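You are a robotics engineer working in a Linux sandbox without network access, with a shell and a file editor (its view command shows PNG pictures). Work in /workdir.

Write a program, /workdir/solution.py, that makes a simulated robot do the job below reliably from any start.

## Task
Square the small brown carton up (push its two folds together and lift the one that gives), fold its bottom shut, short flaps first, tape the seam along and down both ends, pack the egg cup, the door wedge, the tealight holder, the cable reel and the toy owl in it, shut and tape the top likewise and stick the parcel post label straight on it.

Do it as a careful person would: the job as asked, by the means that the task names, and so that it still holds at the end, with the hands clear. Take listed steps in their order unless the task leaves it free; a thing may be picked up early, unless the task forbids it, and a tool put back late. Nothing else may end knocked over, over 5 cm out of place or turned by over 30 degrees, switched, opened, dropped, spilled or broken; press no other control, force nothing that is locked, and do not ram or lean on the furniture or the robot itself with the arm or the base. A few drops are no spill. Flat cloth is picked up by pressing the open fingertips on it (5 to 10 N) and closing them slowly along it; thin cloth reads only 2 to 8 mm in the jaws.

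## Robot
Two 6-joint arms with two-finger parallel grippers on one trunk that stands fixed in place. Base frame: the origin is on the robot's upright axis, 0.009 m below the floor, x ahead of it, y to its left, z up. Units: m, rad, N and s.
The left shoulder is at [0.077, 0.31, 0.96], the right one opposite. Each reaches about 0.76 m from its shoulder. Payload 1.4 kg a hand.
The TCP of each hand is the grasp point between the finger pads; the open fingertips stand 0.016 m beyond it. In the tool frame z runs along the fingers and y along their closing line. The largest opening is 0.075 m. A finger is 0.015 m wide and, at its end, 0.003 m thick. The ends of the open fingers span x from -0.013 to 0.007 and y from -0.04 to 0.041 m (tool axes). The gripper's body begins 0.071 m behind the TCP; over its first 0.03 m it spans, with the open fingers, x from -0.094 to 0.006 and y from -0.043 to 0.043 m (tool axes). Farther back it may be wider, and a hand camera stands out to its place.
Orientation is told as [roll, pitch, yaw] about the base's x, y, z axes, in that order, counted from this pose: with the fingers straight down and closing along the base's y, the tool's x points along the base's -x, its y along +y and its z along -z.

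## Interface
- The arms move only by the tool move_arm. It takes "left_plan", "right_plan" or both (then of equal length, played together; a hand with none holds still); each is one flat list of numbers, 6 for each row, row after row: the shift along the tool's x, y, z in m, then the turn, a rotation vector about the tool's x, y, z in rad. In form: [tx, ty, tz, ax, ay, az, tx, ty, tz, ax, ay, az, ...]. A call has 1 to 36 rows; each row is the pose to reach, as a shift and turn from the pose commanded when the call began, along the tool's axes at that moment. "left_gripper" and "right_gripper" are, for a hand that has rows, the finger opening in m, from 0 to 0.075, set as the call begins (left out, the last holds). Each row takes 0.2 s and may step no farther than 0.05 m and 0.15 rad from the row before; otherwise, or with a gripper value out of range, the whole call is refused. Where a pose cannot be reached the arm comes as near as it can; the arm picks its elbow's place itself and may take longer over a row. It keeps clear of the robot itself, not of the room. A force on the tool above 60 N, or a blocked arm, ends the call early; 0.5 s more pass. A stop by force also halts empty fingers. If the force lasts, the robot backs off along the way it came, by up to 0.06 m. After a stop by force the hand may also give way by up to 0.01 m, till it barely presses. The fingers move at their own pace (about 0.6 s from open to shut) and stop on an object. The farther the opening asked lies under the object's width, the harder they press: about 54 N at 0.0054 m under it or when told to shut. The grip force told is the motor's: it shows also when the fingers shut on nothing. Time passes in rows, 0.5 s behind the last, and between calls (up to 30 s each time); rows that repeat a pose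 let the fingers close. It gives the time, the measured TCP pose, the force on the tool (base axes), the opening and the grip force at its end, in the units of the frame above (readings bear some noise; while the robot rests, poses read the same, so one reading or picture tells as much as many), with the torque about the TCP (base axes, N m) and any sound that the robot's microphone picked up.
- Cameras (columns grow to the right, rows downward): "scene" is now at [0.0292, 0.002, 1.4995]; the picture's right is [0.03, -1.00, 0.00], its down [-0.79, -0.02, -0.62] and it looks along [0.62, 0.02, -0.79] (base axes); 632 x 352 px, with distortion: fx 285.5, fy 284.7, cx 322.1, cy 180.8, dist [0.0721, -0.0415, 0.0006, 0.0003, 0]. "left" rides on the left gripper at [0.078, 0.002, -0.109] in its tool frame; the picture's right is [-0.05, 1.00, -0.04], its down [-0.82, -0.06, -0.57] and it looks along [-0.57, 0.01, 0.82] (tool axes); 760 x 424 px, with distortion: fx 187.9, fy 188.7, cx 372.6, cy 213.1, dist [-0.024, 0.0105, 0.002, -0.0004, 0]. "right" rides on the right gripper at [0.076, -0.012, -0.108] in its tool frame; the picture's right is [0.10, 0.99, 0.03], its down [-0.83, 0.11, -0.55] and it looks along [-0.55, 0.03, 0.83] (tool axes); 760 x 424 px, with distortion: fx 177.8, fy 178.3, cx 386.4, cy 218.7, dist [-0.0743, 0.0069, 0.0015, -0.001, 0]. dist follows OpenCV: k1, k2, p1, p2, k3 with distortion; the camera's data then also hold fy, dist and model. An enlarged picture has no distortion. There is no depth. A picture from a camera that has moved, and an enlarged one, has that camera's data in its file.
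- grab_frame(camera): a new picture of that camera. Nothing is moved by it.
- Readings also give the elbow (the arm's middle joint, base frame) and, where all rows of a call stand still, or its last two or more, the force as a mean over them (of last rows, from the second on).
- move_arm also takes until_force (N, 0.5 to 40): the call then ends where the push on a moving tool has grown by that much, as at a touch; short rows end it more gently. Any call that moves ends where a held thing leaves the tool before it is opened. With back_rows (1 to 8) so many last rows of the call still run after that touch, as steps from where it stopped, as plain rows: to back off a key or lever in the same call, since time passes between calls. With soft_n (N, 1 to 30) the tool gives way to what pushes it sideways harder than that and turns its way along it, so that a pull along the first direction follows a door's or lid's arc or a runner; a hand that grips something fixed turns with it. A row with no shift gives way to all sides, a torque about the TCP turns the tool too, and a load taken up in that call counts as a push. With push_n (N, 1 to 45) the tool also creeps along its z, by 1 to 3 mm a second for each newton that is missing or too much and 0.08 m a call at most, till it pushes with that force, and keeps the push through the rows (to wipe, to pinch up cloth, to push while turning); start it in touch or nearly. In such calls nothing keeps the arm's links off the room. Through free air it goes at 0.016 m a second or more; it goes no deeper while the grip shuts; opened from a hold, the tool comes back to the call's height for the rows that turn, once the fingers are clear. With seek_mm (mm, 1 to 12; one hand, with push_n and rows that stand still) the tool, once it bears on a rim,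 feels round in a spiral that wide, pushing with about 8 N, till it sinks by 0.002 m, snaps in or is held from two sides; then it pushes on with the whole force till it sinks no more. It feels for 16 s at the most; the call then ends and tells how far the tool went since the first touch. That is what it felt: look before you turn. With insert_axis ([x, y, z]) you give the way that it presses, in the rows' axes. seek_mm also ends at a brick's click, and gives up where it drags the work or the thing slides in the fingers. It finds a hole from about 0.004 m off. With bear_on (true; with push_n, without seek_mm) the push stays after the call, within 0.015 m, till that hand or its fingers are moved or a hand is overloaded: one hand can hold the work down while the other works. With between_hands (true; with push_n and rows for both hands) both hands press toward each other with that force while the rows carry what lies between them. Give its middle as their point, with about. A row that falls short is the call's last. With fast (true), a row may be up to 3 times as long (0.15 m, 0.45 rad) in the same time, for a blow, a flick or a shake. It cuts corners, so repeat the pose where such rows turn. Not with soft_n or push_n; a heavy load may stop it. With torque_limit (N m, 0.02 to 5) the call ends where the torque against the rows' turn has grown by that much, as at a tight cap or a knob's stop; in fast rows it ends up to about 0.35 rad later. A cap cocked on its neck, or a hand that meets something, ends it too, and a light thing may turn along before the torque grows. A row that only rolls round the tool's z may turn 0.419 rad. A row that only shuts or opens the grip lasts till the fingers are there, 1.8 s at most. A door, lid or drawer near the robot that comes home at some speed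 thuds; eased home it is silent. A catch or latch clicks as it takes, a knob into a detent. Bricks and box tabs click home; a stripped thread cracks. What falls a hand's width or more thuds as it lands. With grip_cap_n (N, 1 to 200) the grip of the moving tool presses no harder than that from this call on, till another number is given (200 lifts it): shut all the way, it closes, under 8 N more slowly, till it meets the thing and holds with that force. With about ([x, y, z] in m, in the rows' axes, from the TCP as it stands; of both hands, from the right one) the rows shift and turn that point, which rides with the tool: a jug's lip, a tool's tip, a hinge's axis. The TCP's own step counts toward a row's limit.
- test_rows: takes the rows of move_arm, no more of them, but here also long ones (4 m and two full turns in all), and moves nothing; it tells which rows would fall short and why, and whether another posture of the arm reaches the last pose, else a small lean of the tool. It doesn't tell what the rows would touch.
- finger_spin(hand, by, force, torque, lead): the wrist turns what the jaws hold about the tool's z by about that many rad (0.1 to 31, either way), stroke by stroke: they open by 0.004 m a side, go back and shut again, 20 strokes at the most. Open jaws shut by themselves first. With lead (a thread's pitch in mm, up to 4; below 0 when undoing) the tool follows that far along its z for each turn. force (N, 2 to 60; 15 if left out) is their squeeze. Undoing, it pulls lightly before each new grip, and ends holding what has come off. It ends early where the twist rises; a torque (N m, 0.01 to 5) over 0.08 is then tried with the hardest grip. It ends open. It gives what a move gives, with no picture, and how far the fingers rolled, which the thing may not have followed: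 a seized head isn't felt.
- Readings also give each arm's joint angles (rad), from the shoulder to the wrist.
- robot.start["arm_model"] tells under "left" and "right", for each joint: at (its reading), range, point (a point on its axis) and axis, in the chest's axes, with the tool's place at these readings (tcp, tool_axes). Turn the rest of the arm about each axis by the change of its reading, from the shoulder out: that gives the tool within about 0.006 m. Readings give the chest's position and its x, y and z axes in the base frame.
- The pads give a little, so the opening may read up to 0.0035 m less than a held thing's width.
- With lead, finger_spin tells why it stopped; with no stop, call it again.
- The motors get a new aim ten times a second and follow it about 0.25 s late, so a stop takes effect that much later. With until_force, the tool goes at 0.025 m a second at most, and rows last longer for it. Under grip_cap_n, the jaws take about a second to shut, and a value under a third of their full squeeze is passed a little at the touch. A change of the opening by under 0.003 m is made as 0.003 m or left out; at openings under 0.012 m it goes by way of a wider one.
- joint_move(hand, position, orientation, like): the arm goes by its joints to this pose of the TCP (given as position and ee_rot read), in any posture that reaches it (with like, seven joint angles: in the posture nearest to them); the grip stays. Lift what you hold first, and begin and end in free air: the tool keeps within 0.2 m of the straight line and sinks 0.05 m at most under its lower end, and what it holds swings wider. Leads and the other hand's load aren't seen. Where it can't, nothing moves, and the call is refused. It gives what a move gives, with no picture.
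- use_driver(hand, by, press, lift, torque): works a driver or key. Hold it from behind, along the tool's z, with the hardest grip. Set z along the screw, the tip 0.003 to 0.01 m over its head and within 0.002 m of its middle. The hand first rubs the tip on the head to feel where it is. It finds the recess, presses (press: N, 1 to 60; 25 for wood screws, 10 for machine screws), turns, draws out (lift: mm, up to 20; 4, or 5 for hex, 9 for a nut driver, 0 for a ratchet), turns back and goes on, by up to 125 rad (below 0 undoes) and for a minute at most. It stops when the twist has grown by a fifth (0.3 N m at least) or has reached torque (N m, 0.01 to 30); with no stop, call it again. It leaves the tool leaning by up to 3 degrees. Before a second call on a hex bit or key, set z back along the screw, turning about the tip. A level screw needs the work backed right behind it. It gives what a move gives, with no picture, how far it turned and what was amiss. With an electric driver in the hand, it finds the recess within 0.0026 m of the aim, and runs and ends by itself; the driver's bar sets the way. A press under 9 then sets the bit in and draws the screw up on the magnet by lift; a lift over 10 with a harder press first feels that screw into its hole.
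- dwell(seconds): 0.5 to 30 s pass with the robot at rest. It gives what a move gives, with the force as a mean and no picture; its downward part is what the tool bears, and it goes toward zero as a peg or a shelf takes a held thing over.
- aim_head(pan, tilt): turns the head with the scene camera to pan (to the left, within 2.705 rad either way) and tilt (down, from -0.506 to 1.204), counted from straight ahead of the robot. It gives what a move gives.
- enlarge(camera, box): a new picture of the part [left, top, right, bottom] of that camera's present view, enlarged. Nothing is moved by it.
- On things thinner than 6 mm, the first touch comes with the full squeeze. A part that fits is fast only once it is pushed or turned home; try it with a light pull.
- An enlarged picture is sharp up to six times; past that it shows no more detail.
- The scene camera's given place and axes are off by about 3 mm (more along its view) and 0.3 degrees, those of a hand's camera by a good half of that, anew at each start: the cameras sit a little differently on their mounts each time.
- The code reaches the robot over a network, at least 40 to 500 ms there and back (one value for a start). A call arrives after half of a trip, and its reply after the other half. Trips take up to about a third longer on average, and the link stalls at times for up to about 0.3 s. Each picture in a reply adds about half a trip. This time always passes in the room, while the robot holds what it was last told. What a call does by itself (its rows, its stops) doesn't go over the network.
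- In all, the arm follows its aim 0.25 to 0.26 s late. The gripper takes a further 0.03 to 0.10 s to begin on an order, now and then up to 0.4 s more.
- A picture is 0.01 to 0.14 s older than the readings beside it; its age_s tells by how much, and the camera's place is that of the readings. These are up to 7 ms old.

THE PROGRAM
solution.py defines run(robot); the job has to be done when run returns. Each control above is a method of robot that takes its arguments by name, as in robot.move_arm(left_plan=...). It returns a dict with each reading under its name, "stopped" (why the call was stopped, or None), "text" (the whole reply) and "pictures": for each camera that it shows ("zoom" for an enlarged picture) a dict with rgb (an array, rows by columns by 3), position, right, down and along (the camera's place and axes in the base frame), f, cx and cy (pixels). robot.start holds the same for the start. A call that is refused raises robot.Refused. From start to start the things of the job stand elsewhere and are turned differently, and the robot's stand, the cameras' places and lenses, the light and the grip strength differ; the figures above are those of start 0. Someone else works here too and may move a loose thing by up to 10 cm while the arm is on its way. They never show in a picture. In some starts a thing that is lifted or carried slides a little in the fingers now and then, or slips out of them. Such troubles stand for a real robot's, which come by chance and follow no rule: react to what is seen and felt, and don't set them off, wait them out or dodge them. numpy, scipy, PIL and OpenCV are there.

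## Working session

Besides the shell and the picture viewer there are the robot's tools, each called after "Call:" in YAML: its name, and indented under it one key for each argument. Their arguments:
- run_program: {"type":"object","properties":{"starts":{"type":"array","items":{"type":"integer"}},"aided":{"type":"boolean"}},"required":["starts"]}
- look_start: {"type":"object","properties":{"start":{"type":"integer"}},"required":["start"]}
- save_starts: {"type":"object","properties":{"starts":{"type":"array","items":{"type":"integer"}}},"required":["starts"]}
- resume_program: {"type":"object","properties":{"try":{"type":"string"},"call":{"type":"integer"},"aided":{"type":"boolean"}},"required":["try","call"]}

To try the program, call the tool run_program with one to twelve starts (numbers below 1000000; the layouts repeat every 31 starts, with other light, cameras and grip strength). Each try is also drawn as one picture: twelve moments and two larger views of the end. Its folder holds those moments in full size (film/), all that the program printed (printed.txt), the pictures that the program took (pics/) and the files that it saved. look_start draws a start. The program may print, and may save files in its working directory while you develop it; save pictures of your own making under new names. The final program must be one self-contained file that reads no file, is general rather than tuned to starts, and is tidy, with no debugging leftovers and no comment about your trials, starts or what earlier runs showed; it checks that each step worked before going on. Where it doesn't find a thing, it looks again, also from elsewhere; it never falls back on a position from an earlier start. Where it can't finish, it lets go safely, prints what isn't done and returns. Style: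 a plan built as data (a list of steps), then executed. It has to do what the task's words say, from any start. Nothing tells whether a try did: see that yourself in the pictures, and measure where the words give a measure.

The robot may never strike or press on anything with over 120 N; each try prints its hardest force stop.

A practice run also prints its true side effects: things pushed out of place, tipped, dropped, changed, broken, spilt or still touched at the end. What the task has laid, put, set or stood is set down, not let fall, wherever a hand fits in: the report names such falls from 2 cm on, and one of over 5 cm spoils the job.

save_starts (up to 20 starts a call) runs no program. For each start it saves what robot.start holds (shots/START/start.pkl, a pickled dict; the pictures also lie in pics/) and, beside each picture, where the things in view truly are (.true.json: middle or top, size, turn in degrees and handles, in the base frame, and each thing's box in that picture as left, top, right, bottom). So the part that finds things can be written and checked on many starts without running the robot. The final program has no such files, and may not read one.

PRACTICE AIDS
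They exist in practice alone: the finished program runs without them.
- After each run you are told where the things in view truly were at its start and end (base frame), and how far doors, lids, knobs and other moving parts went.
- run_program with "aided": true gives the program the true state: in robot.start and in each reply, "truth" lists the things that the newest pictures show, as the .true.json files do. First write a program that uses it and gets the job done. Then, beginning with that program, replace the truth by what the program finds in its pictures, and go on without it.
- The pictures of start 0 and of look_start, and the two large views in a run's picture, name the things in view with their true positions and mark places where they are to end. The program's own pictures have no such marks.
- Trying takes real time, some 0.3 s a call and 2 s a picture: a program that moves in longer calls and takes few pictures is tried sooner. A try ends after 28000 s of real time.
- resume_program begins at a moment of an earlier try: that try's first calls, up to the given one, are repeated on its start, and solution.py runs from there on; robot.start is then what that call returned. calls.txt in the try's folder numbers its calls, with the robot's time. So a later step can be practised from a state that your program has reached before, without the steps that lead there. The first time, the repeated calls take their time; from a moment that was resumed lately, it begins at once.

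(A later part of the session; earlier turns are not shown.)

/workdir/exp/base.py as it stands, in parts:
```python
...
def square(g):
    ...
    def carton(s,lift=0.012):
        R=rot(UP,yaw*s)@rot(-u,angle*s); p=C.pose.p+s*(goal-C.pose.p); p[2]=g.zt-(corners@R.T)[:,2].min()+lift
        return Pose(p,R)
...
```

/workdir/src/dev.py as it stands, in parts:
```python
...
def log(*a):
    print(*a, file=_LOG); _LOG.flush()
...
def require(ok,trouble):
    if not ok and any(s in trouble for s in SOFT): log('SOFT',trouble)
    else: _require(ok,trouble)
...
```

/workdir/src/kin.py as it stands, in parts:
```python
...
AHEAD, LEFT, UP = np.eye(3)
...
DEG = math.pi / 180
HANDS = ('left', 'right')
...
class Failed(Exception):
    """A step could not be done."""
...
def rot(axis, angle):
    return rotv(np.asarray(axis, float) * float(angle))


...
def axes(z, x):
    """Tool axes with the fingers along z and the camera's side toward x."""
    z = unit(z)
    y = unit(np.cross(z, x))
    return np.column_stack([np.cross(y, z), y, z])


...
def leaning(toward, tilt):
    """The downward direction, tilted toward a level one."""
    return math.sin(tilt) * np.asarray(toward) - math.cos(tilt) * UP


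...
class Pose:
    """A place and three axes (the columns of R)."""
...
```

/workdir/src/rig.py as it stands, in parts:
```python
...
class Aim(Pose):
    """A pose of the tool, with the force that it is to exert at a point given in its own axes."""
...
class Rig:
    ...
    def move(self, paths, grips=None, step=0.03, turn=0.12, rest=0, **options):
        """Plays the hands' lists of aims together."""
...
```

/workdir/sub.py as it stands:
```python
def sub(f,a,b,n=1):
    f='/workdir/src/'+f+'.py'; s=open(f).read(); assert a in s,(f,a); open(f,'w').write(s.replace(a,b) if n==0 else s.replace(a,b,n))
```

Call:
run_program:
  starts: [1,3,4,5,12,9]
  aided: true

```text
start 1: the program crashed; ended at 154 s after 79 calls; force stops 0; side effects: none; picture: runs/055_start1/film.png
truly, at the start (base frame, m): small brown carton middle [0.458, -0.255, 0.74], turned -80.0 degrees; egg cup middle [0.513, 0.153, 0.764], turned 84.0 degrees; small brown carton inside top [0.414, -0.263, 0.817], turned -80.0 degrees; door wedge middle [0.48, -0.01, 0.759], turned -159.0 degrees; tealight holder middle [0.507, 0.082, 0.758], turned -23.0 degrees; cable reel middle [0.441, 0.051, 0.755], turned 36.0 degrees; toy owl middle [0.43, 0.13, 0.763], turned 103.0 degrees; parcel post label middle [0.761, -0.164, 0.813], turned -97.0 degrees; small brown carton left bottom flap middle [0.368, -0.235, 0.746], turned to 0.0 degrees (shut 90.0, open 0.0); small brown carton front bottom flap middle [0.37, -0.27, 0.74], turned to 0.0 degrees (shut 90.0, open 0.0); small brown carton left wall middle [0.452, -0.221, 0.746], turned to 2.0 degrees (shut 90.0, open 0.0); small brown carton back bottom flap middle [0.396, -0.418, 0.749], turned to 0.0 degrees (shut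 90.0, open 0.0); small brown carton left top flap middle [0.536, -0.206, 0.746], turned to 0.0 degrees (shut 90.0, open 0.0); small brown carton back wall middle [0.484, -0.403, 0.749], turned to 178.0 degrees (shut 90.0, open 0.0); small brown carton front top flap middle [0.545, -0.24, 0.74], turned to 0.0 degrees (shut 90.0, open 0.0); small brown carton back top flap middle [0.571, -0.388, 0.749], turned to 0.0 degrees (shut 90.0, open 0.0)
truly, at the end (base frame, m): small brown carton middle [0.458, -0.255, 0.74], turned -80.0 degrees; egg cup middle [0.513, 0.153, 0.764], turned 84.0 degrees; small brown carton inside top [0.414, -0.263, 0.817], turned -80.0 degrees; door wedge middle [0.48, -0.01, 0.759], turned -159.0 degrees; tealight holder middle [0.507, 0.082, 0.758], turned -23.0 degrees; cable reel middle [0.441, 0.051, 0.755], turned 36.0 degrees; toy owl middle [0.43, 0.13, 0.763], turned 103.0 degrees; parcel post label middle [0.761, -0.164, 0.813], turned -97.0 degrees; small brown carton left wall middle [0.452, -0.221, 0.746], turned to 2.0 degrees (shut 90.0, open 0.0); small brown carton left bottom flap middle [0.368, -0.235, 0.746], turned to 0.0 degrees (shut 90.0, open 0.0); small brown carton back wall middle [0.484, -0.403, 0.749], turned to 178.0 degrees (shut 90.0, open 0.0); small brown carton left top flap middle [0.536, -0.206, 0.746], turned to 0.0 degrees (shut 90.0, open 0.0); small brown carton back bottom flap middle [0.396, -0.418, 0.749], turned to 0.0 degrees (shut 90.0, open 0.0); small brown carton back top flap middle [0.571, -0.388, 0.749], turned to 0.0 degrees (shut 90.0, open 0.0); small brown carton front bottom flap middle [0.37, -0.27, 0.74], turned to 0.0 degrees (shut 90.0, open 0.0); small brown carton front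 top flap middle [0.545, -0.24, 0.74], turned to 0.0 degrees (shut 90.0, open 0.0)
truly, parts that move: small brown carton left bottom flap turns from 90 (shut) to 0 (open) degrees: 0 at the start, 0 to 0 on the way, 0 at the end; small brown carton front bottom flap turns from 90 (shut) to 0 (open) degrees: 0 at the start, 0 to 0 on the way, 0 at the end; small brown carton left wall turns from 90 (shut) to 0 (open) degrees: 2 at the start, 2 to 2 on the way, 2 at the end; small brown carton back bottom flap turns from 90 (shut) to 0 (open) degrees: 0 at the start, 0 to 0 on the way, 0 at the end; small brown carton left top flap turns from 90 (shut) to 0 (open) degrees: 0 at the start, 0 to 0 on the way, 0 at the end; small brown carton back wall turns from 90 (shut) to 0 (open) degrees: 178 at the start, 178 to 178 on the way, 178 at the end; small brown carton front top flap turns from 90 (shut) to 0 (open) degrees: 0 at the start, 0 to 0 on the way, 0 at the end; small brown carton back top flap turns from 90 (shut) to 0 (open) degrees: 0 at the start, 0 to 0 on the way, 0 at the end
Traceback (most recent call last):
  File "solution.py", line 2362, in run
    try: _run(robot)
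         ~~~~^^^^^^^
  File "solution.py", line 2353, in run
    if not carry_out(bench, *step):
           ~~~~~~~~~^^^^^^^^^^^^^^
  File "solution.py", line 2341, in carry_out
    step(bench, *arguments)
    ~~~~^^^^^^^^^^^^^^^^^^^
  File "solution.py", line 1745, in square_up
    slide(bench, goal)
    ~~~~~^^^^^^^^^^^^^
  File "solution.py", line 1731, in slide
    beside, carried = touch_folds(bench, fold, poses), goal * fold.inv()
                      ~~~~~~~~~~~^^^^^^^^^^^^^^^^^^^^
  File "solution.py", line 1720, in touch_folds
    rig.move({h: [beside[h]] + flat * [Aim(beside[h], -2.2 * UP), Aim(against[h], -2.2 * UP)] for h in HANDS}, step=0.008, rest=1)
                               ~~~~~^~~~~~~~~~~~~~~~~~~~~~~~~~~~~~~~~~~~~~~~~~~~~~~~~~~~~~~~~
TypeError: can't multiply sequence by non-int of type 'numpy.bool'

start 3: the program crashed; ended at 144 s after 80 calls; force stops 0; side effects: none; picture: runs/055_start3/film.png
truly, at the start (base frame, m): small brown carton middle [0.396, -0.068, 0.746], turned -95.0 degrees; egg cup middle [0.378, 0.333, 0.771], turned 122.0 degrees; small brown carton inside top [0.352, -0.065, 0.823], turned -95.0 degrees; door wedge middle [0.343, 0.177, 0.764], turned 136.0 degrees; tealight holder middle [0.402, 0.225, 0.765], turned -14.0 degrees; cable reel middle [0.331, 0.258, 0.762], turned -177.0 degrees; toy owl middle [0.461, 0.284, 0.767], turned 38.0 degrees; parcel post label middle [0.613, 0.117, 0.82], turned -82.0 degrees; small brown carton left bottom flap middle [0.315, -0.026, 0.753], turned to 0.0 degrees (shut 90.0, open 0.0); small brown carton front bottom flap middle [0.308, -0.061, 0.746], turned to 0.0 degrees (shut 90.0, open 0.0); order tray middle [0.384, 0.242, 0.752], turned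 -39.0 degrees; small brown carton left wall middle [0.399, -0.033, 0.753], turned to 2.0 degrees (shut 90.0, open 0.0); small brown carton back bottom flap middle [0.295, -0.21, 0.756], turned to 0.0 degrees (shut 90.0, open 0.0); small brown carton back wall middle [0.383, -0.218, 0.756], turned to 178.0 degrees (shut 90.0, open 0.0); small brown carton left top flap middle [0.484, -0.041, 0.753], turned to 0.0 degrees (shut 90.0, open 0.0); small brown carton front top flap middle [0.485, -0.076, 0.746], turned to 0.0 degrees (shut 90.0, open 0.0)
truly, at the end (base frame, m): small brown carton middle [0.396, -0.068, 0.746], turned -95.0 degrees; egg cup middle [0.378, 0.333, 0.771], turned 122.0 degrees; small brown carton inside top [0.352, -0.065, 0.823], turned -95.0 degrees; door wedge middle [0.343, 0.177, 0.764], turned 136.0 degrees; tealight holder middle [0.402, 0.225, 0.765], turned -14.0 degrees; cable reel middle [0.331, 0.258, 0.762], turned -177.0 degrees; toy owl middle [0.461, 0.284, 0.767], turned 38.0 degrees; parcel post label middle [0.613, 0.117, 0.82], turned -82.0 degrees; small brown carton left wall middle [0.399, -0.033, 0.753], turned to 2.0 degrees (shut 90.0, open 0.0); small brown carton right wall middle [0.38, -0.253, 0.749], turned to 2.0 degrees (shut 90.0, open 0.0); small brown carton left top flap middle [0.484, -0.041, 0.753], turned to 0.0 degrees (shut 90.0, open 0.0); small brown carton right bottom flap middle [0.295, -0.245, 0.749], turned to -0.0 degrees (shut 90.0, open 0.0); small brown carton left bottom flap middle [0.315, -0.026, 0.753], turned to 0.0 degrees (shut 90.0, open 0.0); small brown carton back wall middle [0.383, -0.218, 0.756], turned to 178.0 degrees (shut 90.0, open 0.0); small brown carton back bottom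 flap middle [0.295, -0.21, 0.756], turned to 0.0 degrees (shut 90.0, open 0.0); small brown carton back top flap middle [0.471, -0.226, 0.756], turned to 0.0 degrees (shut 90.0, open 0.0)
truly, parts that move: small brown carton left bottom flap turns from 90 (shut) to 0 (open) degrees: 0 at the start, 0 to 0 on the way, 0 at the end; small brown carton front bottom flap turns from 90 (shut) to 0 (open) degrees: 0 at the start, 0 to 0 on the way, 0 at the end; small brown carton left wall turns from 90 (shut) to 0 (open) degrees: 2 at the start, 2 to 2 on the way, 2 at the end; small brown carton back bottom flap turns from 90 (shut) to 0 (open) degrees: 0 at the start, 0 to 0 on the way, 0 at the end; small brown carton back wall turns from 90 (shut) to 0 (open) degrees: 178 at the start, 178 to 178 on the way, 178 at the end; small brown carton left top flap turns from 90 (shut) to 0 (open) degrees: 0 at the start, 0 to 0 on the way, 0 at the end; small brown carton front top flap turns from 90 (shut) to 0 (open) degrees: 0 at the start, 0 to 0 on the way, 0 at the end; small brown carton back top flap turns from 90 (shut) to 0 (open) degrees: 0 at the start, 0 to 0 on the way, 0 at the end
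Traceback (most recent call last):
  File "solution.py", line 2362, in run
    try: _run(robot)
         ~~~~^^^^^^^
  File "solution.py", line 2353, in run
    if not carry_out(bench, *step):
           ~~~~~~~~~^^^^^^^^^^^^^^
  File "solution.py", line 2341, in carry_out
    step(bench, *arguments)
    ~~~~^^^^^^^^^^^^^^^^^^^
  File "solution.py", line 1745, in square_up
    slide(bench, goal)
    ~~~~~^^^^^^^^^^^^^
  File "solution.py", line 1731, in slide
    beside, carried = touch_folds(bench, fold, poses), goal * fold.inv()
                      ~~~~~~~~~~~^^^^^^^^^^^^^^^^^^^^
  File "solution.py", line 1720, in touch_folds
    rig.move({h: [beside[h]] + flat * [Aim(beside[h], -2.2 * UP), Aim(against[h], -2.2 * UP)] for h in HANDS}, step=0.008, rest=1)
                               ~~~~~^~~~~~~~~~~~~~~~~~~~~~~~~~~~~~~~~~~~~~~~~~~~~~~~~~~~~~~~~
TypeError: can't multiply sequence by non-int of type 'numpy.bool'

start 4: the program crashed; ended at 166 s after 79 calls; force stops 0; side effects: none; picture: runs/055_start4/film.png
truly, at the start (base frame, m): small brown carton middle [0.389, -0.209, 0.744], turned -91.0 degrees; egg cup middle [0.499, 0.111, 0.767], turned -57.0 degrees; small brown carton inside top [0.344, -0.208, 0.82], turned -91.0 degrees; door wedge middle [0.559, 0.078, 0.761], turned -157.0 degrees; tealight holder middle [0.44, 0.174, 0.761], turned 1.0 degrees; cable reel middle [0.552, 0.162, 0.759], turned -85.0 degrees; toy owl middle [0.5, 0.25, 0.765], turned -31.0 degrees; parcel post label middle [0.698, -0.034, 0.817], turned -88.0 degrees; small brown carton left wall middle [0.39, -0.174, 0.75], turned to 2.0 degrees (shut 90.0, open 0.0); small brown carton left bottom flap middle [0.305, -0.172, 0.75], turned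 to 0.0 degrees (shut 90.0, open 0.0); small brown carton front bottom flap middle [0.3, -0.207, 0.744], turned to 0.0 degrees (shut 90.0, open 0.0); small brown carton left top flap middle [0.475, -0.175, 0.75], turned to 0.0 degrees (shut 90.0, open 0.0); small brown carton front top flap middle [0.478, -0.21, 0.744], turned to 0.0 degrees (shut 90.0, open 0.0); small brown carton back wall middle [0.386, -0.358, 0.753], turned to 178.0 degrees (shut 90.0, open 0.0); small brown carton back bottom flap middle [0.297, -0.357, 0.753], turned to 0.0 degrees (shut 90.0, open 0.0); small brown carton back top flap middle [0.475, -0.36, 0.753], turned to 0.0 degrees (shut 90.0, open 0.0)
truly, at the end (base frame, m): small brown carton middle [0.389, -0.209, 0.744], turned -91.0 degrees; egg cup middle [0.499, 0.111, 0.767], turned -57.0 degrees; small brown carton inside top [0.344, -0.208, 0.82], turned -91.0 degrees; door wedge middle [0.559, 0.078, 0.761], turned -157.0 degrees; tealight holder middle [0.44, 0.174, 0.761], turned 1.0 degrees; cable reel middle [0.552, 0.162, 0.759], turned -85.0 degrees; toy owl middle [0.5, 0.25, 0.765], turned -31.0 degrees; parcel post label middle [0.698, -0.034, 0.817], turned -88.0 degrees; small brown carton right wall middle [0.386, -0.394, 0.746], turned to 2.0 degrees (shut 90.0, open 0.0); small brown carton left wall middle [0.39, -0.174, 0.75], turned to 2.0 degrees (shut 90.0, open 0.0); small brown carton left top flap middle [0.475, -0.175, 0.75], turned to 0.0 degrees (shut 90.0, open 0.0); small brown carton right top flap middle [0.471, -0.395, 0.746], turned to -0.0 degrees (shut 90.0, open 0.0); small brown carton right bottom flap middle [0.301, -0.392, 0.746], turned to -0.0 degrees (shut 90.0, open 0.0); small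 brown carton back wall middle [0.386, -0.358, 0.753], turned to 178.0 degrees (shut 90.0, open 0.0); small brown carton left bottom flap middle [0.305, -0.172, 0.75], turned to 0.0 degrees (shut 90.0, open 0.0); small brown carton back top flap middle [0.475, -0.36, 0.753], turned to 0.0 degrees (shut 90.0, open 0.0)
truly, parts that move: small brown carton left wall turns from 90 (shut) to 0 (open) degrees: 2 at the start, 2 to 2 on the way, 2 at the end; small brown carton left bottom flap turns from 90 (shut) to 0 (open) degrees: 0 at the start, 0 to 0 on the way, 0 at the end; small brown carton front bottom flap turns from 90 (shut) to 0 (open) degrees: 0 at the start, 0 to 0 on the way, 0 at the end; small brown carton left top flap turns from 90 (shut) to 0 (open) degrees: 0 at the start, 0 to 0 on the way, 0 at the end; small brown carton front top flap turns from 90 (shut) to 0 (open) degrees: 0 at the start, 0 to 0 on the way, 0 at the end; small brown carton back wall turns from 90 (shut) to 0 (open) degrees: 178 at the start, 178 to 178 on the way, 178 at the end; small brown carton back bottom flap turns from 90 (shut) to 0 (open) degrees: 0 at the start, 0 to 0 on the way, 0 at the end; small brown carton back top flap turns from 90 (shut) to 0 (open) degrees: 0 at the start, 0 to 0 on the way, 0 at the end
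Traceback (most recent call last):
  File "solution.py", line 2362, in run
    try: _run(robot)
         ~~~~^^^^^^^
  File "solution.py", line 2353, in run
    if not carry_out(bench, *step):
           ~~~~~~~~~^^^^^^^^^^^^^^
  File "solution.py", line 2341, in carry_out
    step(bench, *arguments)
    ~~~~^^^^^^^^^^^^^^^^^^^
  File "solution.py", line 1745, in square_up
    slide(bench, goal)
    ~~~~~^^^^^^^^^^^^^
  File "solution.py", line 1731, in slide
    beside, carried = touch_folds(bench, fold, poses), goal * fold.inv()
                      ~~~~~~~~~~~^^^^^^^^^^^^^^^^^^^^
  File "solution.py", line 1720, in touch_folds
    rig.move({h: [beside[h]] + flat * [Aim(beside[h], -2.2 * UP), Aim(against[h], -2.2 * UP)] for h in HANDS}, step=0.008, rest=1)
                               ~~~~~^~~~~~~~~~~~~~~~~~~~~~~~~~~~~~~~~~~~~~~~~~~~~~~~~~~~~~~~~
TypeError: can't multiply sequence by non-int of type 'numpy.bool'

start 5: the program crashed; ended at 232 s after 117 calls; force stops 0; side effects: none; picture: runs/055_start5/film.png
truly, at the start (base frame, m): small brown carton middle [0.487, -0.073, 0.747], turned -75.0 degrees; egg cup middle [0.559, 0.182, 0.769], turned -156.0 degrees; small brown carton inside top [0.444, -0.084, 0.824], turned -75.0 degrees; door wedge middle [0.62, 0.311, 0.766], turned 145.0 degrees; tealight holder middle [0.576, 0.246, 0.764], turned 179.0 degrees; cable reel middle [0.67, 0.229, 0.762], turned 19.0 degrees; toy owl middle [0.653, 0.153, 0.769], turned -177.0 degrees; parcel post label middle [0.736, 0.014, 0.821], turned -95.0 degrees; small brown carton left bottom flap middle [0.396, -0.061, 0.754], turned to 0.0 degrees (shut 90.0, open 0.0); small brown carton front bottom flap middle [0.401, -0.096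, 0.747], turned to 0.0 degrees (shut 90.0, open 0.0); small brown carton left wall middle [0.478, -0.039, 0.754], turned to 2.0 degrees (shut 90.0, open 0.0); small brown carton back bottom flap middle [0.441, -0.241, 0.756], turned to 0.0 degrees (shut 90.0, open 0.0); small brown carton back wall middle [0.527, -0.217, 0.756], turned to 178.0 degrees (shut 90.0, open 0.0); small brown carton left top flap middle [0.559, -0.016, 0.754], turned to 0.0 degrees (shut 90.0, open 0.0); small brown carton front top flap middle [0.573, -0.049, 0.747], turned to 0.0 degrees (shut 90.0, open 0.0); small brown carton back top flap middle [0.612, -0.194, 0.756], turned to 0.0 degrees (shut 90.0, open 0.0)
truly, at the end (base frame, m): small brown carton middle [0.487, -0.073, 0.747], turned -75.0 degrees; egg cup middle [0.559, 0.182, 0.769], turned -156.0 degrees; small brown carton inside top [0.444, -0.084, 0.824], turned -75.0 degrees; door wedge middle [0.62, 0.311, 0.766], turned 145.0 degrees; tealight holder middle [0.576, 0.246, 0.764], turned 179.0 degrees; cable reel middle [0.67, 0.229, 0.762], turned 19.0 degrees; toy owl middle [0.653, 0.153, 0.769], turned -177.0 degrees; parcel post label middle [0.736, 0.014, 0.821], turned -95.0 degrees; small brown carton left wall middle [0.478, -0.039, 0.754], turned to 2.0 degrees (shut 90.0, open 0.0); small brown carton left top flap middle [0.559, -0.016, 0.754], turned to 0.0 degrees (shut 90.0, open 0.0); small brown carton right bottom flap middle [0.454, -0.273, 0.75], turned to -0.0 degrees (shut 90.0, open 0.0); small brown carton left bottom flap middle [0.396, -0.061, 0.754], turned to 0.0 degrees (shut 90.0, open 0.0); small brown carton back wall middle [0.527, -0.217, 0.756], turned to 178.0 degrees (shut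 90.0, open 0.0); small brown carton back bottom flap middle [0.441, -0.241, 0.756], turned to 0.0 degrees (shut 90.0, open 0.0); small brown carton front top flap middle [0.573, -0.049, 0.747], turned to 0.0 degrees (shut 90.0, open 0.0); small brown carton front bottom flap middle [0.401, -0.096, 0.747], turned to 0.0 degrees (shut 90.0, open 0.0)
truly, parts that move: small brown carton left bottom flap turns from 90 (shut) to 0 (open) degrees: 0 at the start, 0 to 0 on the way, 0 at the end; small brown carton front bottom flap turns from 90 (shut) to 0 (open) degrees: 0 at the start, 0 to 0 on the way, 0 at the end; small brown carton left wall turns from 90 (shut) to 0 (open) degrees: 2 at the start, 2 to 2 on the way, 2 at the end; small brown carton back bottom flap turns from 90 (shut) to 0 (open) degrees: 0 at the start, 0 to 0 on the way, 0 at the end; small brown carton back wall turns from 90 (shut) to 0 (open) degrees: 178 at the start, 178 to 178 on the way, 178 at the end; small brown carton left top flap turns from 90 (shut) to 0 (open) degrees: 0 at the start, 0 to 0 on the way, 0 at the end; small brown carton front top flap turns from 90 (shut) to 0 (open) degrees: 0 at the start, 0 to 0 on the way, 0 at the end; small brown carton back top flap turns from 90 (shut) to 0 (open) degrees: 0 at the start, 0 to 0 on the way, 0 at the end
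calibrate the left hand: the left hand does not find the carton where the head saw it
lay the tape gun aside: the move was stopped: stopped in row 24 (right hand): the held thing left the tool; the commanded pose is now the measured one
Traceback (most recent call last):
  File "solution.py", line 2362, in run
    try: _run(robot)
         ~~~~^^^^^^^
  File "solution.py", line 2353, in run
    if not carry_out(bench, *step):
           ~~~~~~~~~^^^^^^^^^^^^^^
  File "solution.py", line 2341, in carry_out
    step(bench, *arguments)
    ~~~~^^^^^^^^^^^^^^^^^^^
  File "solution.py", line 1745, in square_up
    slide(bench, goal)
    ~~~~~^^^^^^^^^^^^^
  File "solution.py", line 1731, in slide
    beside, carried = touch_folds(bench, fold, poses), goal * fold.inv()
                      ~~~~~~~~~~~^^^^^^^^^^^^^^^^^^^^
  File "solution.py", line 1720, in touch_folds
    rig.move({h: [beside[h]] + flat * [Aim(beside[h], -2.2 * UP), Aim(against[h], -2.2 * UP)] for h in HANDS}, step=0.008, rest=1)
                               ~~~~~^~~~~~~~~~~~~~~~~~~~~~~~~~~~~~~~~~~~~~~~~~~~~~~~~~~~~~~~~
TypeError: can't multiply sequence by non-int of type 'numpy.bool'

start 12: the program crashed; ended at 145 s after 79 calls; force stops 0; side effects: none; picture: runs/055_start12/film.png
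truly, at the start (base frame, m): small brown carton middle [0.482, -0.196, 0.734], turned -92.0 degrees; egg cup middle [0.453, 0.039, 0.757], turned 60.0 degrees; small brown carton inside top [0.437, -0.195, 0.811], turned -92.0 degrees; door wedge middle [0.616, 0.042, 0.752], turned -98.0 degrees; tealight holder middle [0.532, 0.125, 0.752], turned 60.0 degrees; cable reel middle [0.513, 0.06, 0.749], turned 42.0 degrees; toy owl middle [0.471, 0.114, 0.756], turned -12.0 degrees; parcel post label middle [0.728, -0.091, 0.808], turned -84.0 degrees; small brown carton back bottom flap middle [0.386, -0.342, 0.744], turned to 0.0 degrees (shut 90.0, open 0.0); small brown carton front bottom flap middle [0.393, -0.193, 0.734], turned to 0.0 degrees (shut 90.0, open 0.0); small brown carton left bottom flap middle [0.398, -0.158, 0.741], turned to 0.0 degrees (shut 90.0, open 0.0); small brown carton back wall middle [0.475, -0.346, 0.744], turned to 178.0 degrees (shut 90.0, open 0.0); small brown carton left wall middle [0.483, -0.161, 0.741], turned to 2.0 degrees (shut 90.0, open 0.0); small brown carton back top flap middle [0.564, -0.35, 0.744], turned to 0.0 degrees (shut 90.0, open 0.0); small brown carton front top flap middle [0.57, -0.2, 0.734], turned to 0.0 degrees (shut 90.0, open 0.0); small brown carton left top flap middle [0.568, -0.165, 0.741], turned to 0.0 degrees (shut 90.0, open 0.0)
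truly, at the end (base frame, m): small brown carton middle [0.482, -0.196, 0.734], turned -92.0 degrees; egg cup middle [0.453, 0.039, 0.757], turned 60.0 degrees; small brown carton inside top [0.437, -0.195, 0.811], turned -92.0 degrees; door wedge middle [0.616, 0.042, 0.752], turned -98.0 degrees; tealight holder middle [0.532, 0.125, 0.752], turned 60.0 degrees; cable reel middle [0.513, 0.06, 0.749], turned 42.0 degrees; toy owl middle [0.471, 0.114, 0.756], turned -12.0 degrees; parcel post label middle [0.728, -0.091, 0.808], turned -84.0 degrees; small brown carton right wall middle [0.474, -0.381, 0.737], turned to 2.0 degrees (shut 90.0, open 0.0); small brown carton left wall middle [0.483, -0.161, 0.741], turned to 2.0 degrees (shut 90.0, open 0.0); small brown carton right top flap middle [0.558, -0.385, 0.737], turned to -0.0 degrees (shut 90.0, open 0.0); small brown carton back wall middle [0.475, -0.346, 0.744], turned to 178.0 degrees (shut 90.0, open 0.0); small brown carton right bottom flap middle [0.389, -0.378, 0.737], turned to -0.0 degrees (shut 90.0, open 0.0); small brown carton left bottom flap middle [0.398, -0.158, 0.741], turned to 0.0 degrees (shut 90.0, open 0.0); small brown carton left top flap middle [0.568, -0.165, 0.741], turned to 0.0 degrees (shut 90.0, open 0.0); order tray middle [0.535, 0.079, 0.74], turned 77.0 degrees
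truly, parts that move: small brown carton back bottom flap turns from 90 (shut) to 0 (open) degrees: 0 at the start, 0 to 0 on the way, 0 at the end; small brown carton front bottom flap turns from 90 (shut) to 0 (open) degrees: 0 at the start, 0 to 0 on the way, 0 at the end; small brown carton left bottom flap turns from 90 (shut) to 0 (open) degrees: 0 at the start, 0 to 0 on the way, 0 at the end; small brown carton back wall turns from 90 (shut) to 0 (open) degrees: 178 at the start, 178 to 178 on the way, 178 at the end; small brown carton left wall turns from 90 (shut) to 0 (open) degrees: 2 at the start, 2 to 2 on the way, 2 at the end; small brown carton back top flap turns from 90 (shut) to 0 (open) degrees: 0 at the start, 0 to 0 on the way, 0 at the end; small brown carton front top flap turns from 90 (shut) to 0 (open) degrees: 0 at the start, 0 to 0 on the way, 0 at the end; small brown carton left top flap turns from 90 (shut) to 0 (open) degrees: 0 at the start, 0 to 0 on the way, 0 at the end
Traceback (most recent call last):
  File "solution.py", line 2362, in run
    try: _run(robot)
         ~~~~^^^^^^^
  File "solution.py", line 2353, in run
    if not carry_out(bench, *step):
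           ~~~~~~~~~^^^^^^^^^^^^^^
  File "solution.py", line 2341, in carry_out
    step(bench, *arguments)
    ~~~~^^^^^^^^^^^^^^^^^^^
  File "solution.py", line 1745, in square_up
    slide(bench, goal)
    ~~~~~^^^^^^^^^^^^^
  File "solution.py", line 1731, in slide
    beside, carried = touch_folds(bench, fold, poses), goal * fold.inv()
                      ~~~~~~~~~~~^^^^^^^^^^^^^^^^^^^^
  File "solution.py", line 1720, in touch_folds
    rig.move({h: [beside[h]] + flat * [Aim(beside[h], -2.2 * UP), Aim(against[h], -2.2 * UP)] for h in HANDS}, step=0.008, rest=1)
                               ~~~~~^~~~~~~~~~~~~~~~~~~~~~~~~~~~~~~~~~~~~~~~~~~~~~~~~~~~~~~~~
TypeError: can't multiply sequence by non-int of type 'numpy.bool'

start 9: the program crashed; ended at 155 s after 80 calls; force stops 0; side effects: none; picture: runs/055_start9/film.png
truly, at the start (base frame, m): small brown carton middle [0.377, -0.269, 0.735], turned -77.0 degrees; egg cup middle [0.506, 0.015, 0.759], turned 179.0 degrees; small brown carton inside top [0.334, -0.279, 0.812], turned -77.0 degrees; door wedge middle [0.578, -0.016, 0.754], turned 75.0 degrees; tealight holder middle [0.408, -0.077, 0.753], turned -83.0 degrees; cable reel middle [0.503, -0.077, 0.75], turned -20.0 degrees; toy owl middle [0.398, -0.005, 0.756], turned 76.0 degrees; parcel post label middle [0.628, -0.236, 0.809], turned -86.0 degrees; small brown carton left bottom flap middle [0.286, -0.254, 0.742], turned to 0.0 degrees (shut 90.0, open 0.0); small brown carton front bottom flap middle [0.29, -0.289, 0.735], turned to 0.0 degrees (shut 90.0, open 0.0); small brown carton left wall middle [0.369, -0.235, 0.742], turned to 2.0 degrees (shut 90.0, open 0.0); small brown carton back bottom flap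 middle [0.323, -0.435, 0.744], turned to 0.0 degrees (shut 90.0, open 0.0); small brown carton left top flap middle [0.452, -0.216, 0.742], turned to 0.0 degrees (shut 90.0, open 0.0); small brown carton front top flap middle [0.464, -0.25, 0.735], turned to 0.0 degrees (shut 90.0, open 0.0); small brown carton back wall middle [0.41, -0.416, 0.744], turned to 178.0 degrees (shut 90.0, open 0.0); small brown carton back top flap middle [0.496, -0.396, 0.744], turned to 0.0 degrees (shut 90.0, open 0.0)
truly, at the end (base frame, m): small brown carton middle [0.377, -0.269, 0.735], turned -77.0 degrees; egg cup middle [0.506, 0.015, 0.759], turned 179.0 degrees; small brown carton inside top [0.334, -0.279, 0.812], turned -77.0 degrees; door wedge middle [0.578, -0.016, 0.754], turned 75.0 degrees; tealight holder middle [0.408, -0.077, 0.753], turned -83.0 degrees; cable reel middle [0.503, -0.077, 0.75], turned -20.0 degrees; toy owl middle [0.398, -0.005, 0.756], turned 76.0 degrees; parcel post label middle [0.628, -0.236, 0.809], turned -86.0 degrees; small brown carton right wall middle [0.417, -0.45, 0.738], turned to 2.0 degrees (shut 90.0, open 0.0); small brown carton left wall middle [0.369, -0.235, 0.742], turned to 2.0 degrees (shut 90.0, open 0.0); small brown carton right top flap middle [0.5, -0.431, 0.738], turned to -0.0 degrees (shut 90.0, open 0.0); small brown carton left bottom flap middle [0.286, -0.254, 0.742], turned to 0.0 degrees (shut 90.0, open 0.0); small brown carton back wall middle [0.41, -0.416, 0.744], turned to 178.0 degrees (shut 90.0, open 0.0); small brown carton right bottom flap middle [0.335, -0.468, 0.738], turned to -0.0 degrees (shut 90.0, open 0.0); small brown carton left top flap middle [0.452, -0.216, 0.742], turned to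 0.0 degrees (shut 90.0, open 0.0); small brown carton back top flap middle [0.496, -0.396, 0.744], turned to 0.0 degrees (shut 90.0, open 0.0)
truly, parts that move: small brown carton left bottom flap turns from 90 (shut) to 0 (open) degrees: 0 at the start, 0 to 0 on the way, 0 at the end; small brown carton front bottom flap turns from 90 (shut) to 0 (open) degrees: 0 at the start, 0 to 0 on the way, 0 at the end; small brown carton left wall turns from 90 (shut) to 0 (open) degrees: 2 at the start, 2 to 2 on the way, 2 at the end; small brown carton back bottom flap turns from 90 (shut) to 0 (open) degrees: 0 at the start, 0 to 0 on the way, 0 at the end; small brown carton left top flap turns from 90 (shut) to 0 (open) degrees: 0 at the start, 0 to 0 on the way, 0 at the end; small brown carton front top flap turns from 90 (shut) to 0 (open) degrees: 0 at the start, 0 to 0 on the way, 0 at the end; small brown carton back wall turns from 90 (shut) to 0 (open) degrees: 178 at the start, 178 to 178 on the way, 178 at the end; small brown carton back top flap turns from 90 (shut) to 0 (open) degrees: 0 at the start, 0 to 0 on the way, 0 at the end
Traceback (most recent call last):
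  File "solution.py", line 2362, in run
    try: _run(robot)
         ~~~~^^^^^^^
  File "solution.py", line 2353, in run
    if not carry_out(bench, *step):
           ~~~~~~~~~^^^^^^^^^^^^^^
  File "solution.py", line 2341, in carry_out
    step(bench, *arguments)
    ~~~~^^^^^^^^^^^^^^^^^^^
  File "solution.py", line 1745, in square_up
    slide(bench, goal)
    ~~~~~^^^^^^^^^^^^^
  File "solution.py", line 1731, in slide
    beside, carried = touch_folds(bench, fold, poses), goal * fold.inv()
                      ~~~~~~~~~~~^^^^^^^^^^^^^^^^^^^^
  File "solution.py", line 1720, in touch_folds
    rig.move({h: [beside[h]] + flat * [Aim(beside[h], -2.2 * UP), Aim(against[h], -2.2 * UP)] for h in HANDS}, step=0.008, rest=1)
                               ~~~~~^~~~~~~~~~~~~~~~~~~~~~~~~~~~~~~~~~~~~~~~~~~~~~~~~~~~~~~~~
TypeError: can't multiply sequence by non-int of type 'numpy.bool'
```

```bash
cd /workdir && python3 - <<'E'
from sub import sub
sub('square','''    flat = bench.carton.corner < 10 * DEG
    rig.move({h: [beside[h]] + flat * [Aim(beside[h], -2.2 * UP), Aim(against[h], -2.2 * UP)] for h in HANDS}, step=0.008, rest=1)
''','''    sliding = {h: [beside[h], Aim(beside[h], -2.2 * UP), Aim(against[h], -2.2 * UP)] for h in HANDS}
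    rig.move(sliding if bench.carton.corner < 10 * DEG else beside, step=0.008, rest=1)
''')
s=open('mk').read().replace("except SystemExit: robot.aim_head(pan=2.6,tilt=-.5)","except SystemExit: pass").replace("log(traceback.format_exc()); raise\\n","log(traceback.format_exc()); print(\"CRASH\")\\n    robot.aim_head(pan=2.6,tilt=-.5)\\n")
open('mk','w').write(s)
E
./lg 055_start5 170 | sed -n '/calibrate the left hand attempt 0/,/square the/p' | grep -v '^carton\|^ true'; grep -B12 'held thing left' runs/055_start5/log.txt | head -14 | cut -c1-140; grep -h '^calib' runs/05[45]*/log.txt | awk '{printf "%s ", $NF}'
```

```text
===== calibrate the left hand attempt 0 call 14 t 4.8 cpu 2
calib left [-0.2 1.2 0.9 0 -0.1 0.7] [10.9 2.3 12.3 0.8 2.1 1.8] 0.55
XXXXX the left hand does not find the carton where the head saw it call 36
>> [-0.1 0 0.5] [0.1 0.4 -0.2] [0.487, -0.073, 0.747] -75.0 0
===== calibrate the left hand attempt 1 call 38 t 59.9 cpu 4
calib left [-0.8 0.4 1.1 0.4 0.7 0.7] [9.7 0.7 5.7 0.4 1.2 1 ] 0.61
===== calibrate the right hand attempt 0 call 61 t 110.1 cpu 5
calib right [0.4 0.7 -0.3 -1.4 -1.9 3.9] [-5.3 1.7 5.2 -0.7 -0.7 -2.6] 0.80
===== lay the tape gun aside attempt 0 call 85 t 162.6 cpu 7
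squaring [0.458 0.031 0.747 105.1] [0.470 0.025 0.747 | 180.0 0.0 90.0] 0.36
choose gun_place r [0.5, -0.5, -98.0] 0.10 
gun [0.595 -0.518 0.776 -104.9] 0.0015
choose move_gun r [10, 0] 1150.02 [1000 1000 0 0.2]
gun [0.595 -0.518 0.776 -104.9] 0.0015
gun [0.602 -0.518 0.776 -104.0] 0.0003
hover tape gun [7 1 0] 0.9
take right tape gun 0.021 0.023 [0 -1 11]
 !! stopped in row 24 (right hand): the held thing left the tool; the commanded pose is now the measured one
XXXXX the move was stopped: stopped in row 24 (right hand): the held thing left the tool; the commanded pose is now the measured one call 95
>> [0.1 0.2 2.2] [-0.7 1 -5 ] [0.487, -0.073, 0.747] -75.0 0
===== lay the tape gun aside attempt 1 call 98 t 190.2 cpu 9
squaring [0.458 0.031 0.747 105.1] [0.455 0.025 0.747 | 180.0 0.0 90.0] 0.56
choose gun_place r [0.5, -0.5, -98.0] 0.24 
gun [0.439 -0.532 0.776 158.3] 0.0005
choose move_gun r [20, 0] 0.25 
gun [0.439 -0.532 0.776 158.3] 0.0005
gun [0.438 -0.535 0.776 159.2] 0.0004
hover tape gun [0 -2 0] 0.9
take right tape gun 0.021 0.023 [1 -3 6]
gun [0.495 -0.506 0.776 82.0] 0.0008
===== square the carton up attempt 0 call 114 t 219.4 cpu 11
     r [0.6092 -0.4912 0.8172 | -15.5 -13.2 78.6] F[-4.3, 0.6, -0.7] w0.0530
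#91 move_arm t=174.7 
     r [0.6109 -0.4906 0.8130 | -15.8 -13.2 78.8] F[-0.2, -0.3, 1.3] w0.0530
#92 move_arm t=176.3 
     r [0.6107 -0.4906 0.7765 | -14.1 -13.1 78.6] F[2.1, -0.9, -0.7] w0.0530
#93 move_arm t=178.6 {'grip_cap_n': 200, 'right_gripper': 0.0}
     r [0.6092 -0.4903 0.7818 | -13.8 -12.7 78.6] F[-1.1, 0.8, 1.4] w0.0218
take right tape gun 0.0218 0.0230 [-0. -1. 11.]
#94 move_arm t=180.5 
     r [0.6124 -0.4907 0.8427 | -17.4 -13.0 79.4] F[2.3, -0.7, -3.1] w0.0218
#95 move_arm t=186.2 
     r [0.5135 -0.5164 0.8386 | 2.1 -10.4 -62.2] F[-1.5, 0.6, 0.0] w0.0000
     !! stopped in row 24 (right hand): the held thing left the tool; the commanded pose is now the measured one
XXXXX the move was stopped: stopped in row 24 (right hand): the held thing left the tool; the commanded pose is now the measured one call 95
0.80 0.73 0.69 0.79 0.81 0.79 0.80 0.76 0.79 0.77 0.85 0.76 0.71 0.67 0.78 0.72 0.75 0.78 0.74 0.55 0.61 0.80 0.78 0.86 
```

```bash
cd /workdir && python3 - <<'E'
from sub import sub
sub('tape','''TAPING = Pose([0.03, 0, -0.006], axes(leaning(AHEAD, 5 * DEG), AHEAD))


def carrying(lean, roll=0):
    return Pose(TAPING.p, rot(AHEAD, roll * DEG) @ axes(leaning(AHEAD, lean * DEG), -AHEAD))
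''','''

def carrying(lean, roll=0, side=-1):
    """The hand on the gun's handle, with its camera toward the roller (side 1) or away from it."""
    return Pose([0.03, 0, -0.006], rot(AHEAD, roll * DEG) @ axes(leaning(AHEAD, lean * DEG), side * AHEAD))


TAPING = carrying(5, 0, 1)
''')
sub('tape','''{(lean, roll): abs(lean - 10) / 100 + abs(roll) / 15 for lean in range(0, 46, 5) for roll in range(-24, 25, 8)}''',
'''{(lean, roll, side): abs(lean - 10) / 100 + abs(roll) / 15 for roll in range(-32, 33, 8)
               for side, leans in ((-1, range(15, 46, 5)), (1, range(-25, 26, 5))) for lean in leans}''')
sub('bench',"    if share < 0.6:\n        raise Failed('the %s hand does not find the carton where the head saw it' % hand)","    require(share > 0.6 - 0.04 * bench.attempt, 'the %s hand does not find the carton where the head saw it' % hand)")
E
./mk FAILS=3 "SOFT=has not stuck,not to be seen in the carton" && ./dry 1 3 4 5 12
```

```text
1 sim 1871 s, cpu 54 s 
  gun_place r [0.44, -0.64, -106.0] 1.90 [0.8 0.8 0.3 1. ]
3
4
5 sim 1976 s, cpu 59 s 
  move_gun r [10, 0, 1] 1150.00 [1000. 1000. 0. 0.] 
  move_gun r [10, 0, 1] 1150.00 [ 0. 0. 1000. 1000.]
12 sim 1908 s, cpu 62 s 
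  square_up r [30, 35] 2.32 [1.8 0. 0. ] 
  turn the carton over: XXXXX the right arm finds no free way call 253
```

Call:
run_program:
  starts: [3,12]
  aided: true

```text
start 3: the program ran to its end; ended at 337 s after 130 calls; force stops 0; side effects: none; picture: runs/056_start3/film.png
truly, at the start (base frame, m): small brown carton middle [0.396, -0.068, 0.746], turned -95.0 degrees; egg cup middle [0.378, 0.333, 0.771], turned 122.0 degrees; small brown carton inside top [0.352, -0.065, 0.823], turned -95.0 degrees; door wedge middle [0.343, 0.177, 0.764], turned 136.0 degrees; tealight holder middle [0.402, 0.225, 0.765], turned -14.0 degrees; cable reel middle [0.331, 0.258, 0.762], turned -177.0 degrees; toy owl middle [0.461, 0.284, 0.767], turned 38.0 degrees; parcel post label middle [0.613, 0.117, 0.82], turned -82.0 degrees; small brown carton left bottom flap middle [0.315, -0.026, 0.753], turned to 0.0 degrees (shut 90.0, open 0.0); small brown carton front bottom flap middle [0.308, -0.061, 0.746], turned to 0.0 degrees (shut 90.0, open 0.0); order tray middle [0.384, 0.242, 0.752], turned -39.0 degrees; small brown carton left wall middle [0.399, -0.033, 0.753], turned to 2.0 degrees (shut 90.0, open 0.0); small brown carton back bottom flap middle [0.295, -0.21, 0.756], turned to 0.0 degrees (shut 90.0, open 0.0); small brown carton back wall middle [0.383, -0.218, 0.756], turned to 178.0 degrees (shut 90.0, open 0.0); small brown carton left top flap middle [0.484, -0.041, 0.753], turned to 0.0 degrees (shut 90.0, open 0.0); small brown carton front top flap middle [0.485, -0.076, 0.746], turned to 0.0 degrees (shut 90.0, open 0.0)
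truly, at the end (base frame, m): small brown carton middle [0.396, -0.059, 0.746], turned -87.0 degrees; egg cup middle [0.378, 0.333, 0.771], turned 122.0 degrees; small brown carton inside top [0.351, -0.061, 0.823], turned -87.0 degrees; door wedge middle [0.343, 0.177, 0.764], turned 136.0 degrees; tealight holder middle [0.402, 0.225, 0.765], turned -14.0 degrees; cable reel middle [0.331, 0.258, 0.762], turned -177.0 degrees; toy owl middle [0.461, 0.284, 0.767], turned 38.0 degrees; parcel post label middle [0.613, 0.117, 0.82], turned -82.0 degrees; blue tape gun middle [0.438, -0.654, 0.774], turned -114.0 degrees; small brown carton right bottom flap middle [0.317, -0.172, 0.823], turned to 0.0 degrees (shut 90.0, open 0.0)
truly, parts that move: small brown carton left bottom flap turns from 90 (shut) to 0 (open) degrees: 0 at the start, -0.1 to 0 on the way, -0.1 at the end; small brown carton front bottom flap turns from 90 (shut) to 0 (open) degrees: 0 at the start, 0 to 0.6 on the way, 0.6 at the end; small brown carton left wall turns from 90 (shut) to 0 (open) degrees: 2 at the start, 2 to 135 on the way, 92.7 at the end; small brown carton back bottom flap turns from 90 (shut) to 0 (open) degrees: 0 at the start, 0 to 0.1 on the way, 0.1 at the end; small brown carton back wall turns from 90 (shut) to 0 (open) degrees: 178 at the start, 45 to 178 on the way, 87.3 at the end; small brown carton left top flap turns from 90 (shut) to 0 (open) degrees: 0 at the start, 0 to 1 on the way, 1 at the end; small brown carton front top flap turns from 90 (shut) to 0 (open) degrees: 0 at the start, 0 to 0.2 on the way, 0.2 at the end; small brown carton back top flap turns from 90 (shut) to 0 (open) degrees: 0 at the start, 0 to 0.1 on the way, 0.1 at the end
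square the carton up: the carton is not square
square the carton up: the left arm cannot reach there
square the carton up: the left arm cannot reach there

start 12: the program ran to its end; ended at 720 s after 242 calls; force stops 0; side effects: none; picture: runs/056_start12/film.png
truly, at the start (base frame, m): small brown carton middle [0.482, -0.196, 0.734], turned -92.0 degrees; egg cup middle [0.453, 0.039, 0.757], turned 60.0 degrees; small brown carton inside top [0.437, -0.195, 0.811], turned -92.0 degrees; door wedge middle [0.616, 0.042, 0.752], turned -98.0 degrees; tealight holder middle [0.532, 0.125, 0.752], turned 60.0 degrees; cable reel middle [0.513, 0.06, 0.749], turned 42.0 degrees; toy owl middle [0.471, 0.114, 0.756], turned -12.0 degrees; parcel post label middle [0.728, -0.091, 0.808], turned -84.0 degrees; small brown carton back bottom flap middle [0.386, -0.342, 0.744], turned to 0.0 degrees (shut 90.0, open 0.0); small brown carton front bottom flap middle [0.393, -0.193, 0.734], turned to 0.0 degrees (shut 90.0, open 0.0); small brown carton left bottom flap middle [0.398, -0.158, 0.741], turned to 0.0 degrees (shut 90.0, open 0.0); small brown carton back wall middle [0.475, -0.346, 0.744], turned to 178.0 degrees (shut 90.0, open 0.0); small brown carton left wall middle [0.483, -0.161, 0.741], turned to 2.0 degrees (shut 90.0, open 0.0); small brown carton back top flap middle [0.564, -0.35, 0.744], turned to 0.0 degrees (shut 90.0, open 0.0); small brown carton front top flap middle [0.57, -0.2, 0.734], turned to 0.0 degrees (shut 90.0, open 0.0); small brown carton left top flap middle [0.568, -0.165, 0.741], turned to 0.0 degrees (shut 90.0, open 0.0)
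truly, at the end (base frame, m): small brown carton middle [0.457, -0.184, 0.865], turned 9.0 degrees; egg cup middle [0.453, 0.039, 0.757], turned 60.0 degrees; door wedge middle [0.616, 0.042, 0.752], turned -98.0 degrees; tealight holder middle [0.532, 0.125, 0.752], turned 60.0 degrees; cable reel middle [0.513, 0.06, 0.749], turned 42.0 degrees; toy owl middle [0.471, 0.114, 0.756], turned -12.0 degrees; parcel post label middle [0.728, -0.091, 0.808], turned -84.0 degrees; blue tape gun middle [0.378, -0.723, 0.762], turned -121.0 degrees; small brown carton left top flap middle [0.401, -0.278, 0.798], turned to 1.2 degrees (shut 90.0, open 0.0)
truly, parts that move: small brown carton back bottom flap turns from 90 (shut) to 0 (open) degrees: 0 at the start, -16.7 to 0.1 on the way, -1.8 at the end; small brown carton front bottom flap turns from 90 (shut) to 0 (open) degrees: 0 at the start, 0 to 0.8 on the way, 0.8 at the end; small brown carton left bottom flap turns from 90 (shut) to 0 (open) degrees: 0 at the start, -11.2 to 1.6 on the way, -0.7 at the end; small brown carton back wall turns from 90 (shut) to 0 (open) degrees: 178 at the start, 45 to 178 on the way, 122.7 at the end; small brown carton left wall turns from 90 (shut) to 0 (open) degrees: 2 at the start, 2 to 135 on the way, 57.3 at the end; small brown carton back top flap turns from 90 (shut) to 0 (open) degrees: 0 at the start, -0.4 to 1.7 on the way, 1.1 at the end; small brown carton front top flap turns from 90 (shut) to 0 (open) degrees: 0 at the start, -0.2 to 0.2 on the way, -0.1 at the end; small brown carton left top flap turns from 90 (shut) to 0 (open) degrees: 0 at the start, 0 to 1.2 on the way, 1.2 at the end
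fold the short bottom flaps: the carton is not to be seen
fold the short bottom flaps: the carton is not to be seen
fold the short bottom flaps: the carton is not to be seen
fold the short bottom flaps: the carton is not to be seen
fold the short bottom flaps: the carton is not to be seen
```

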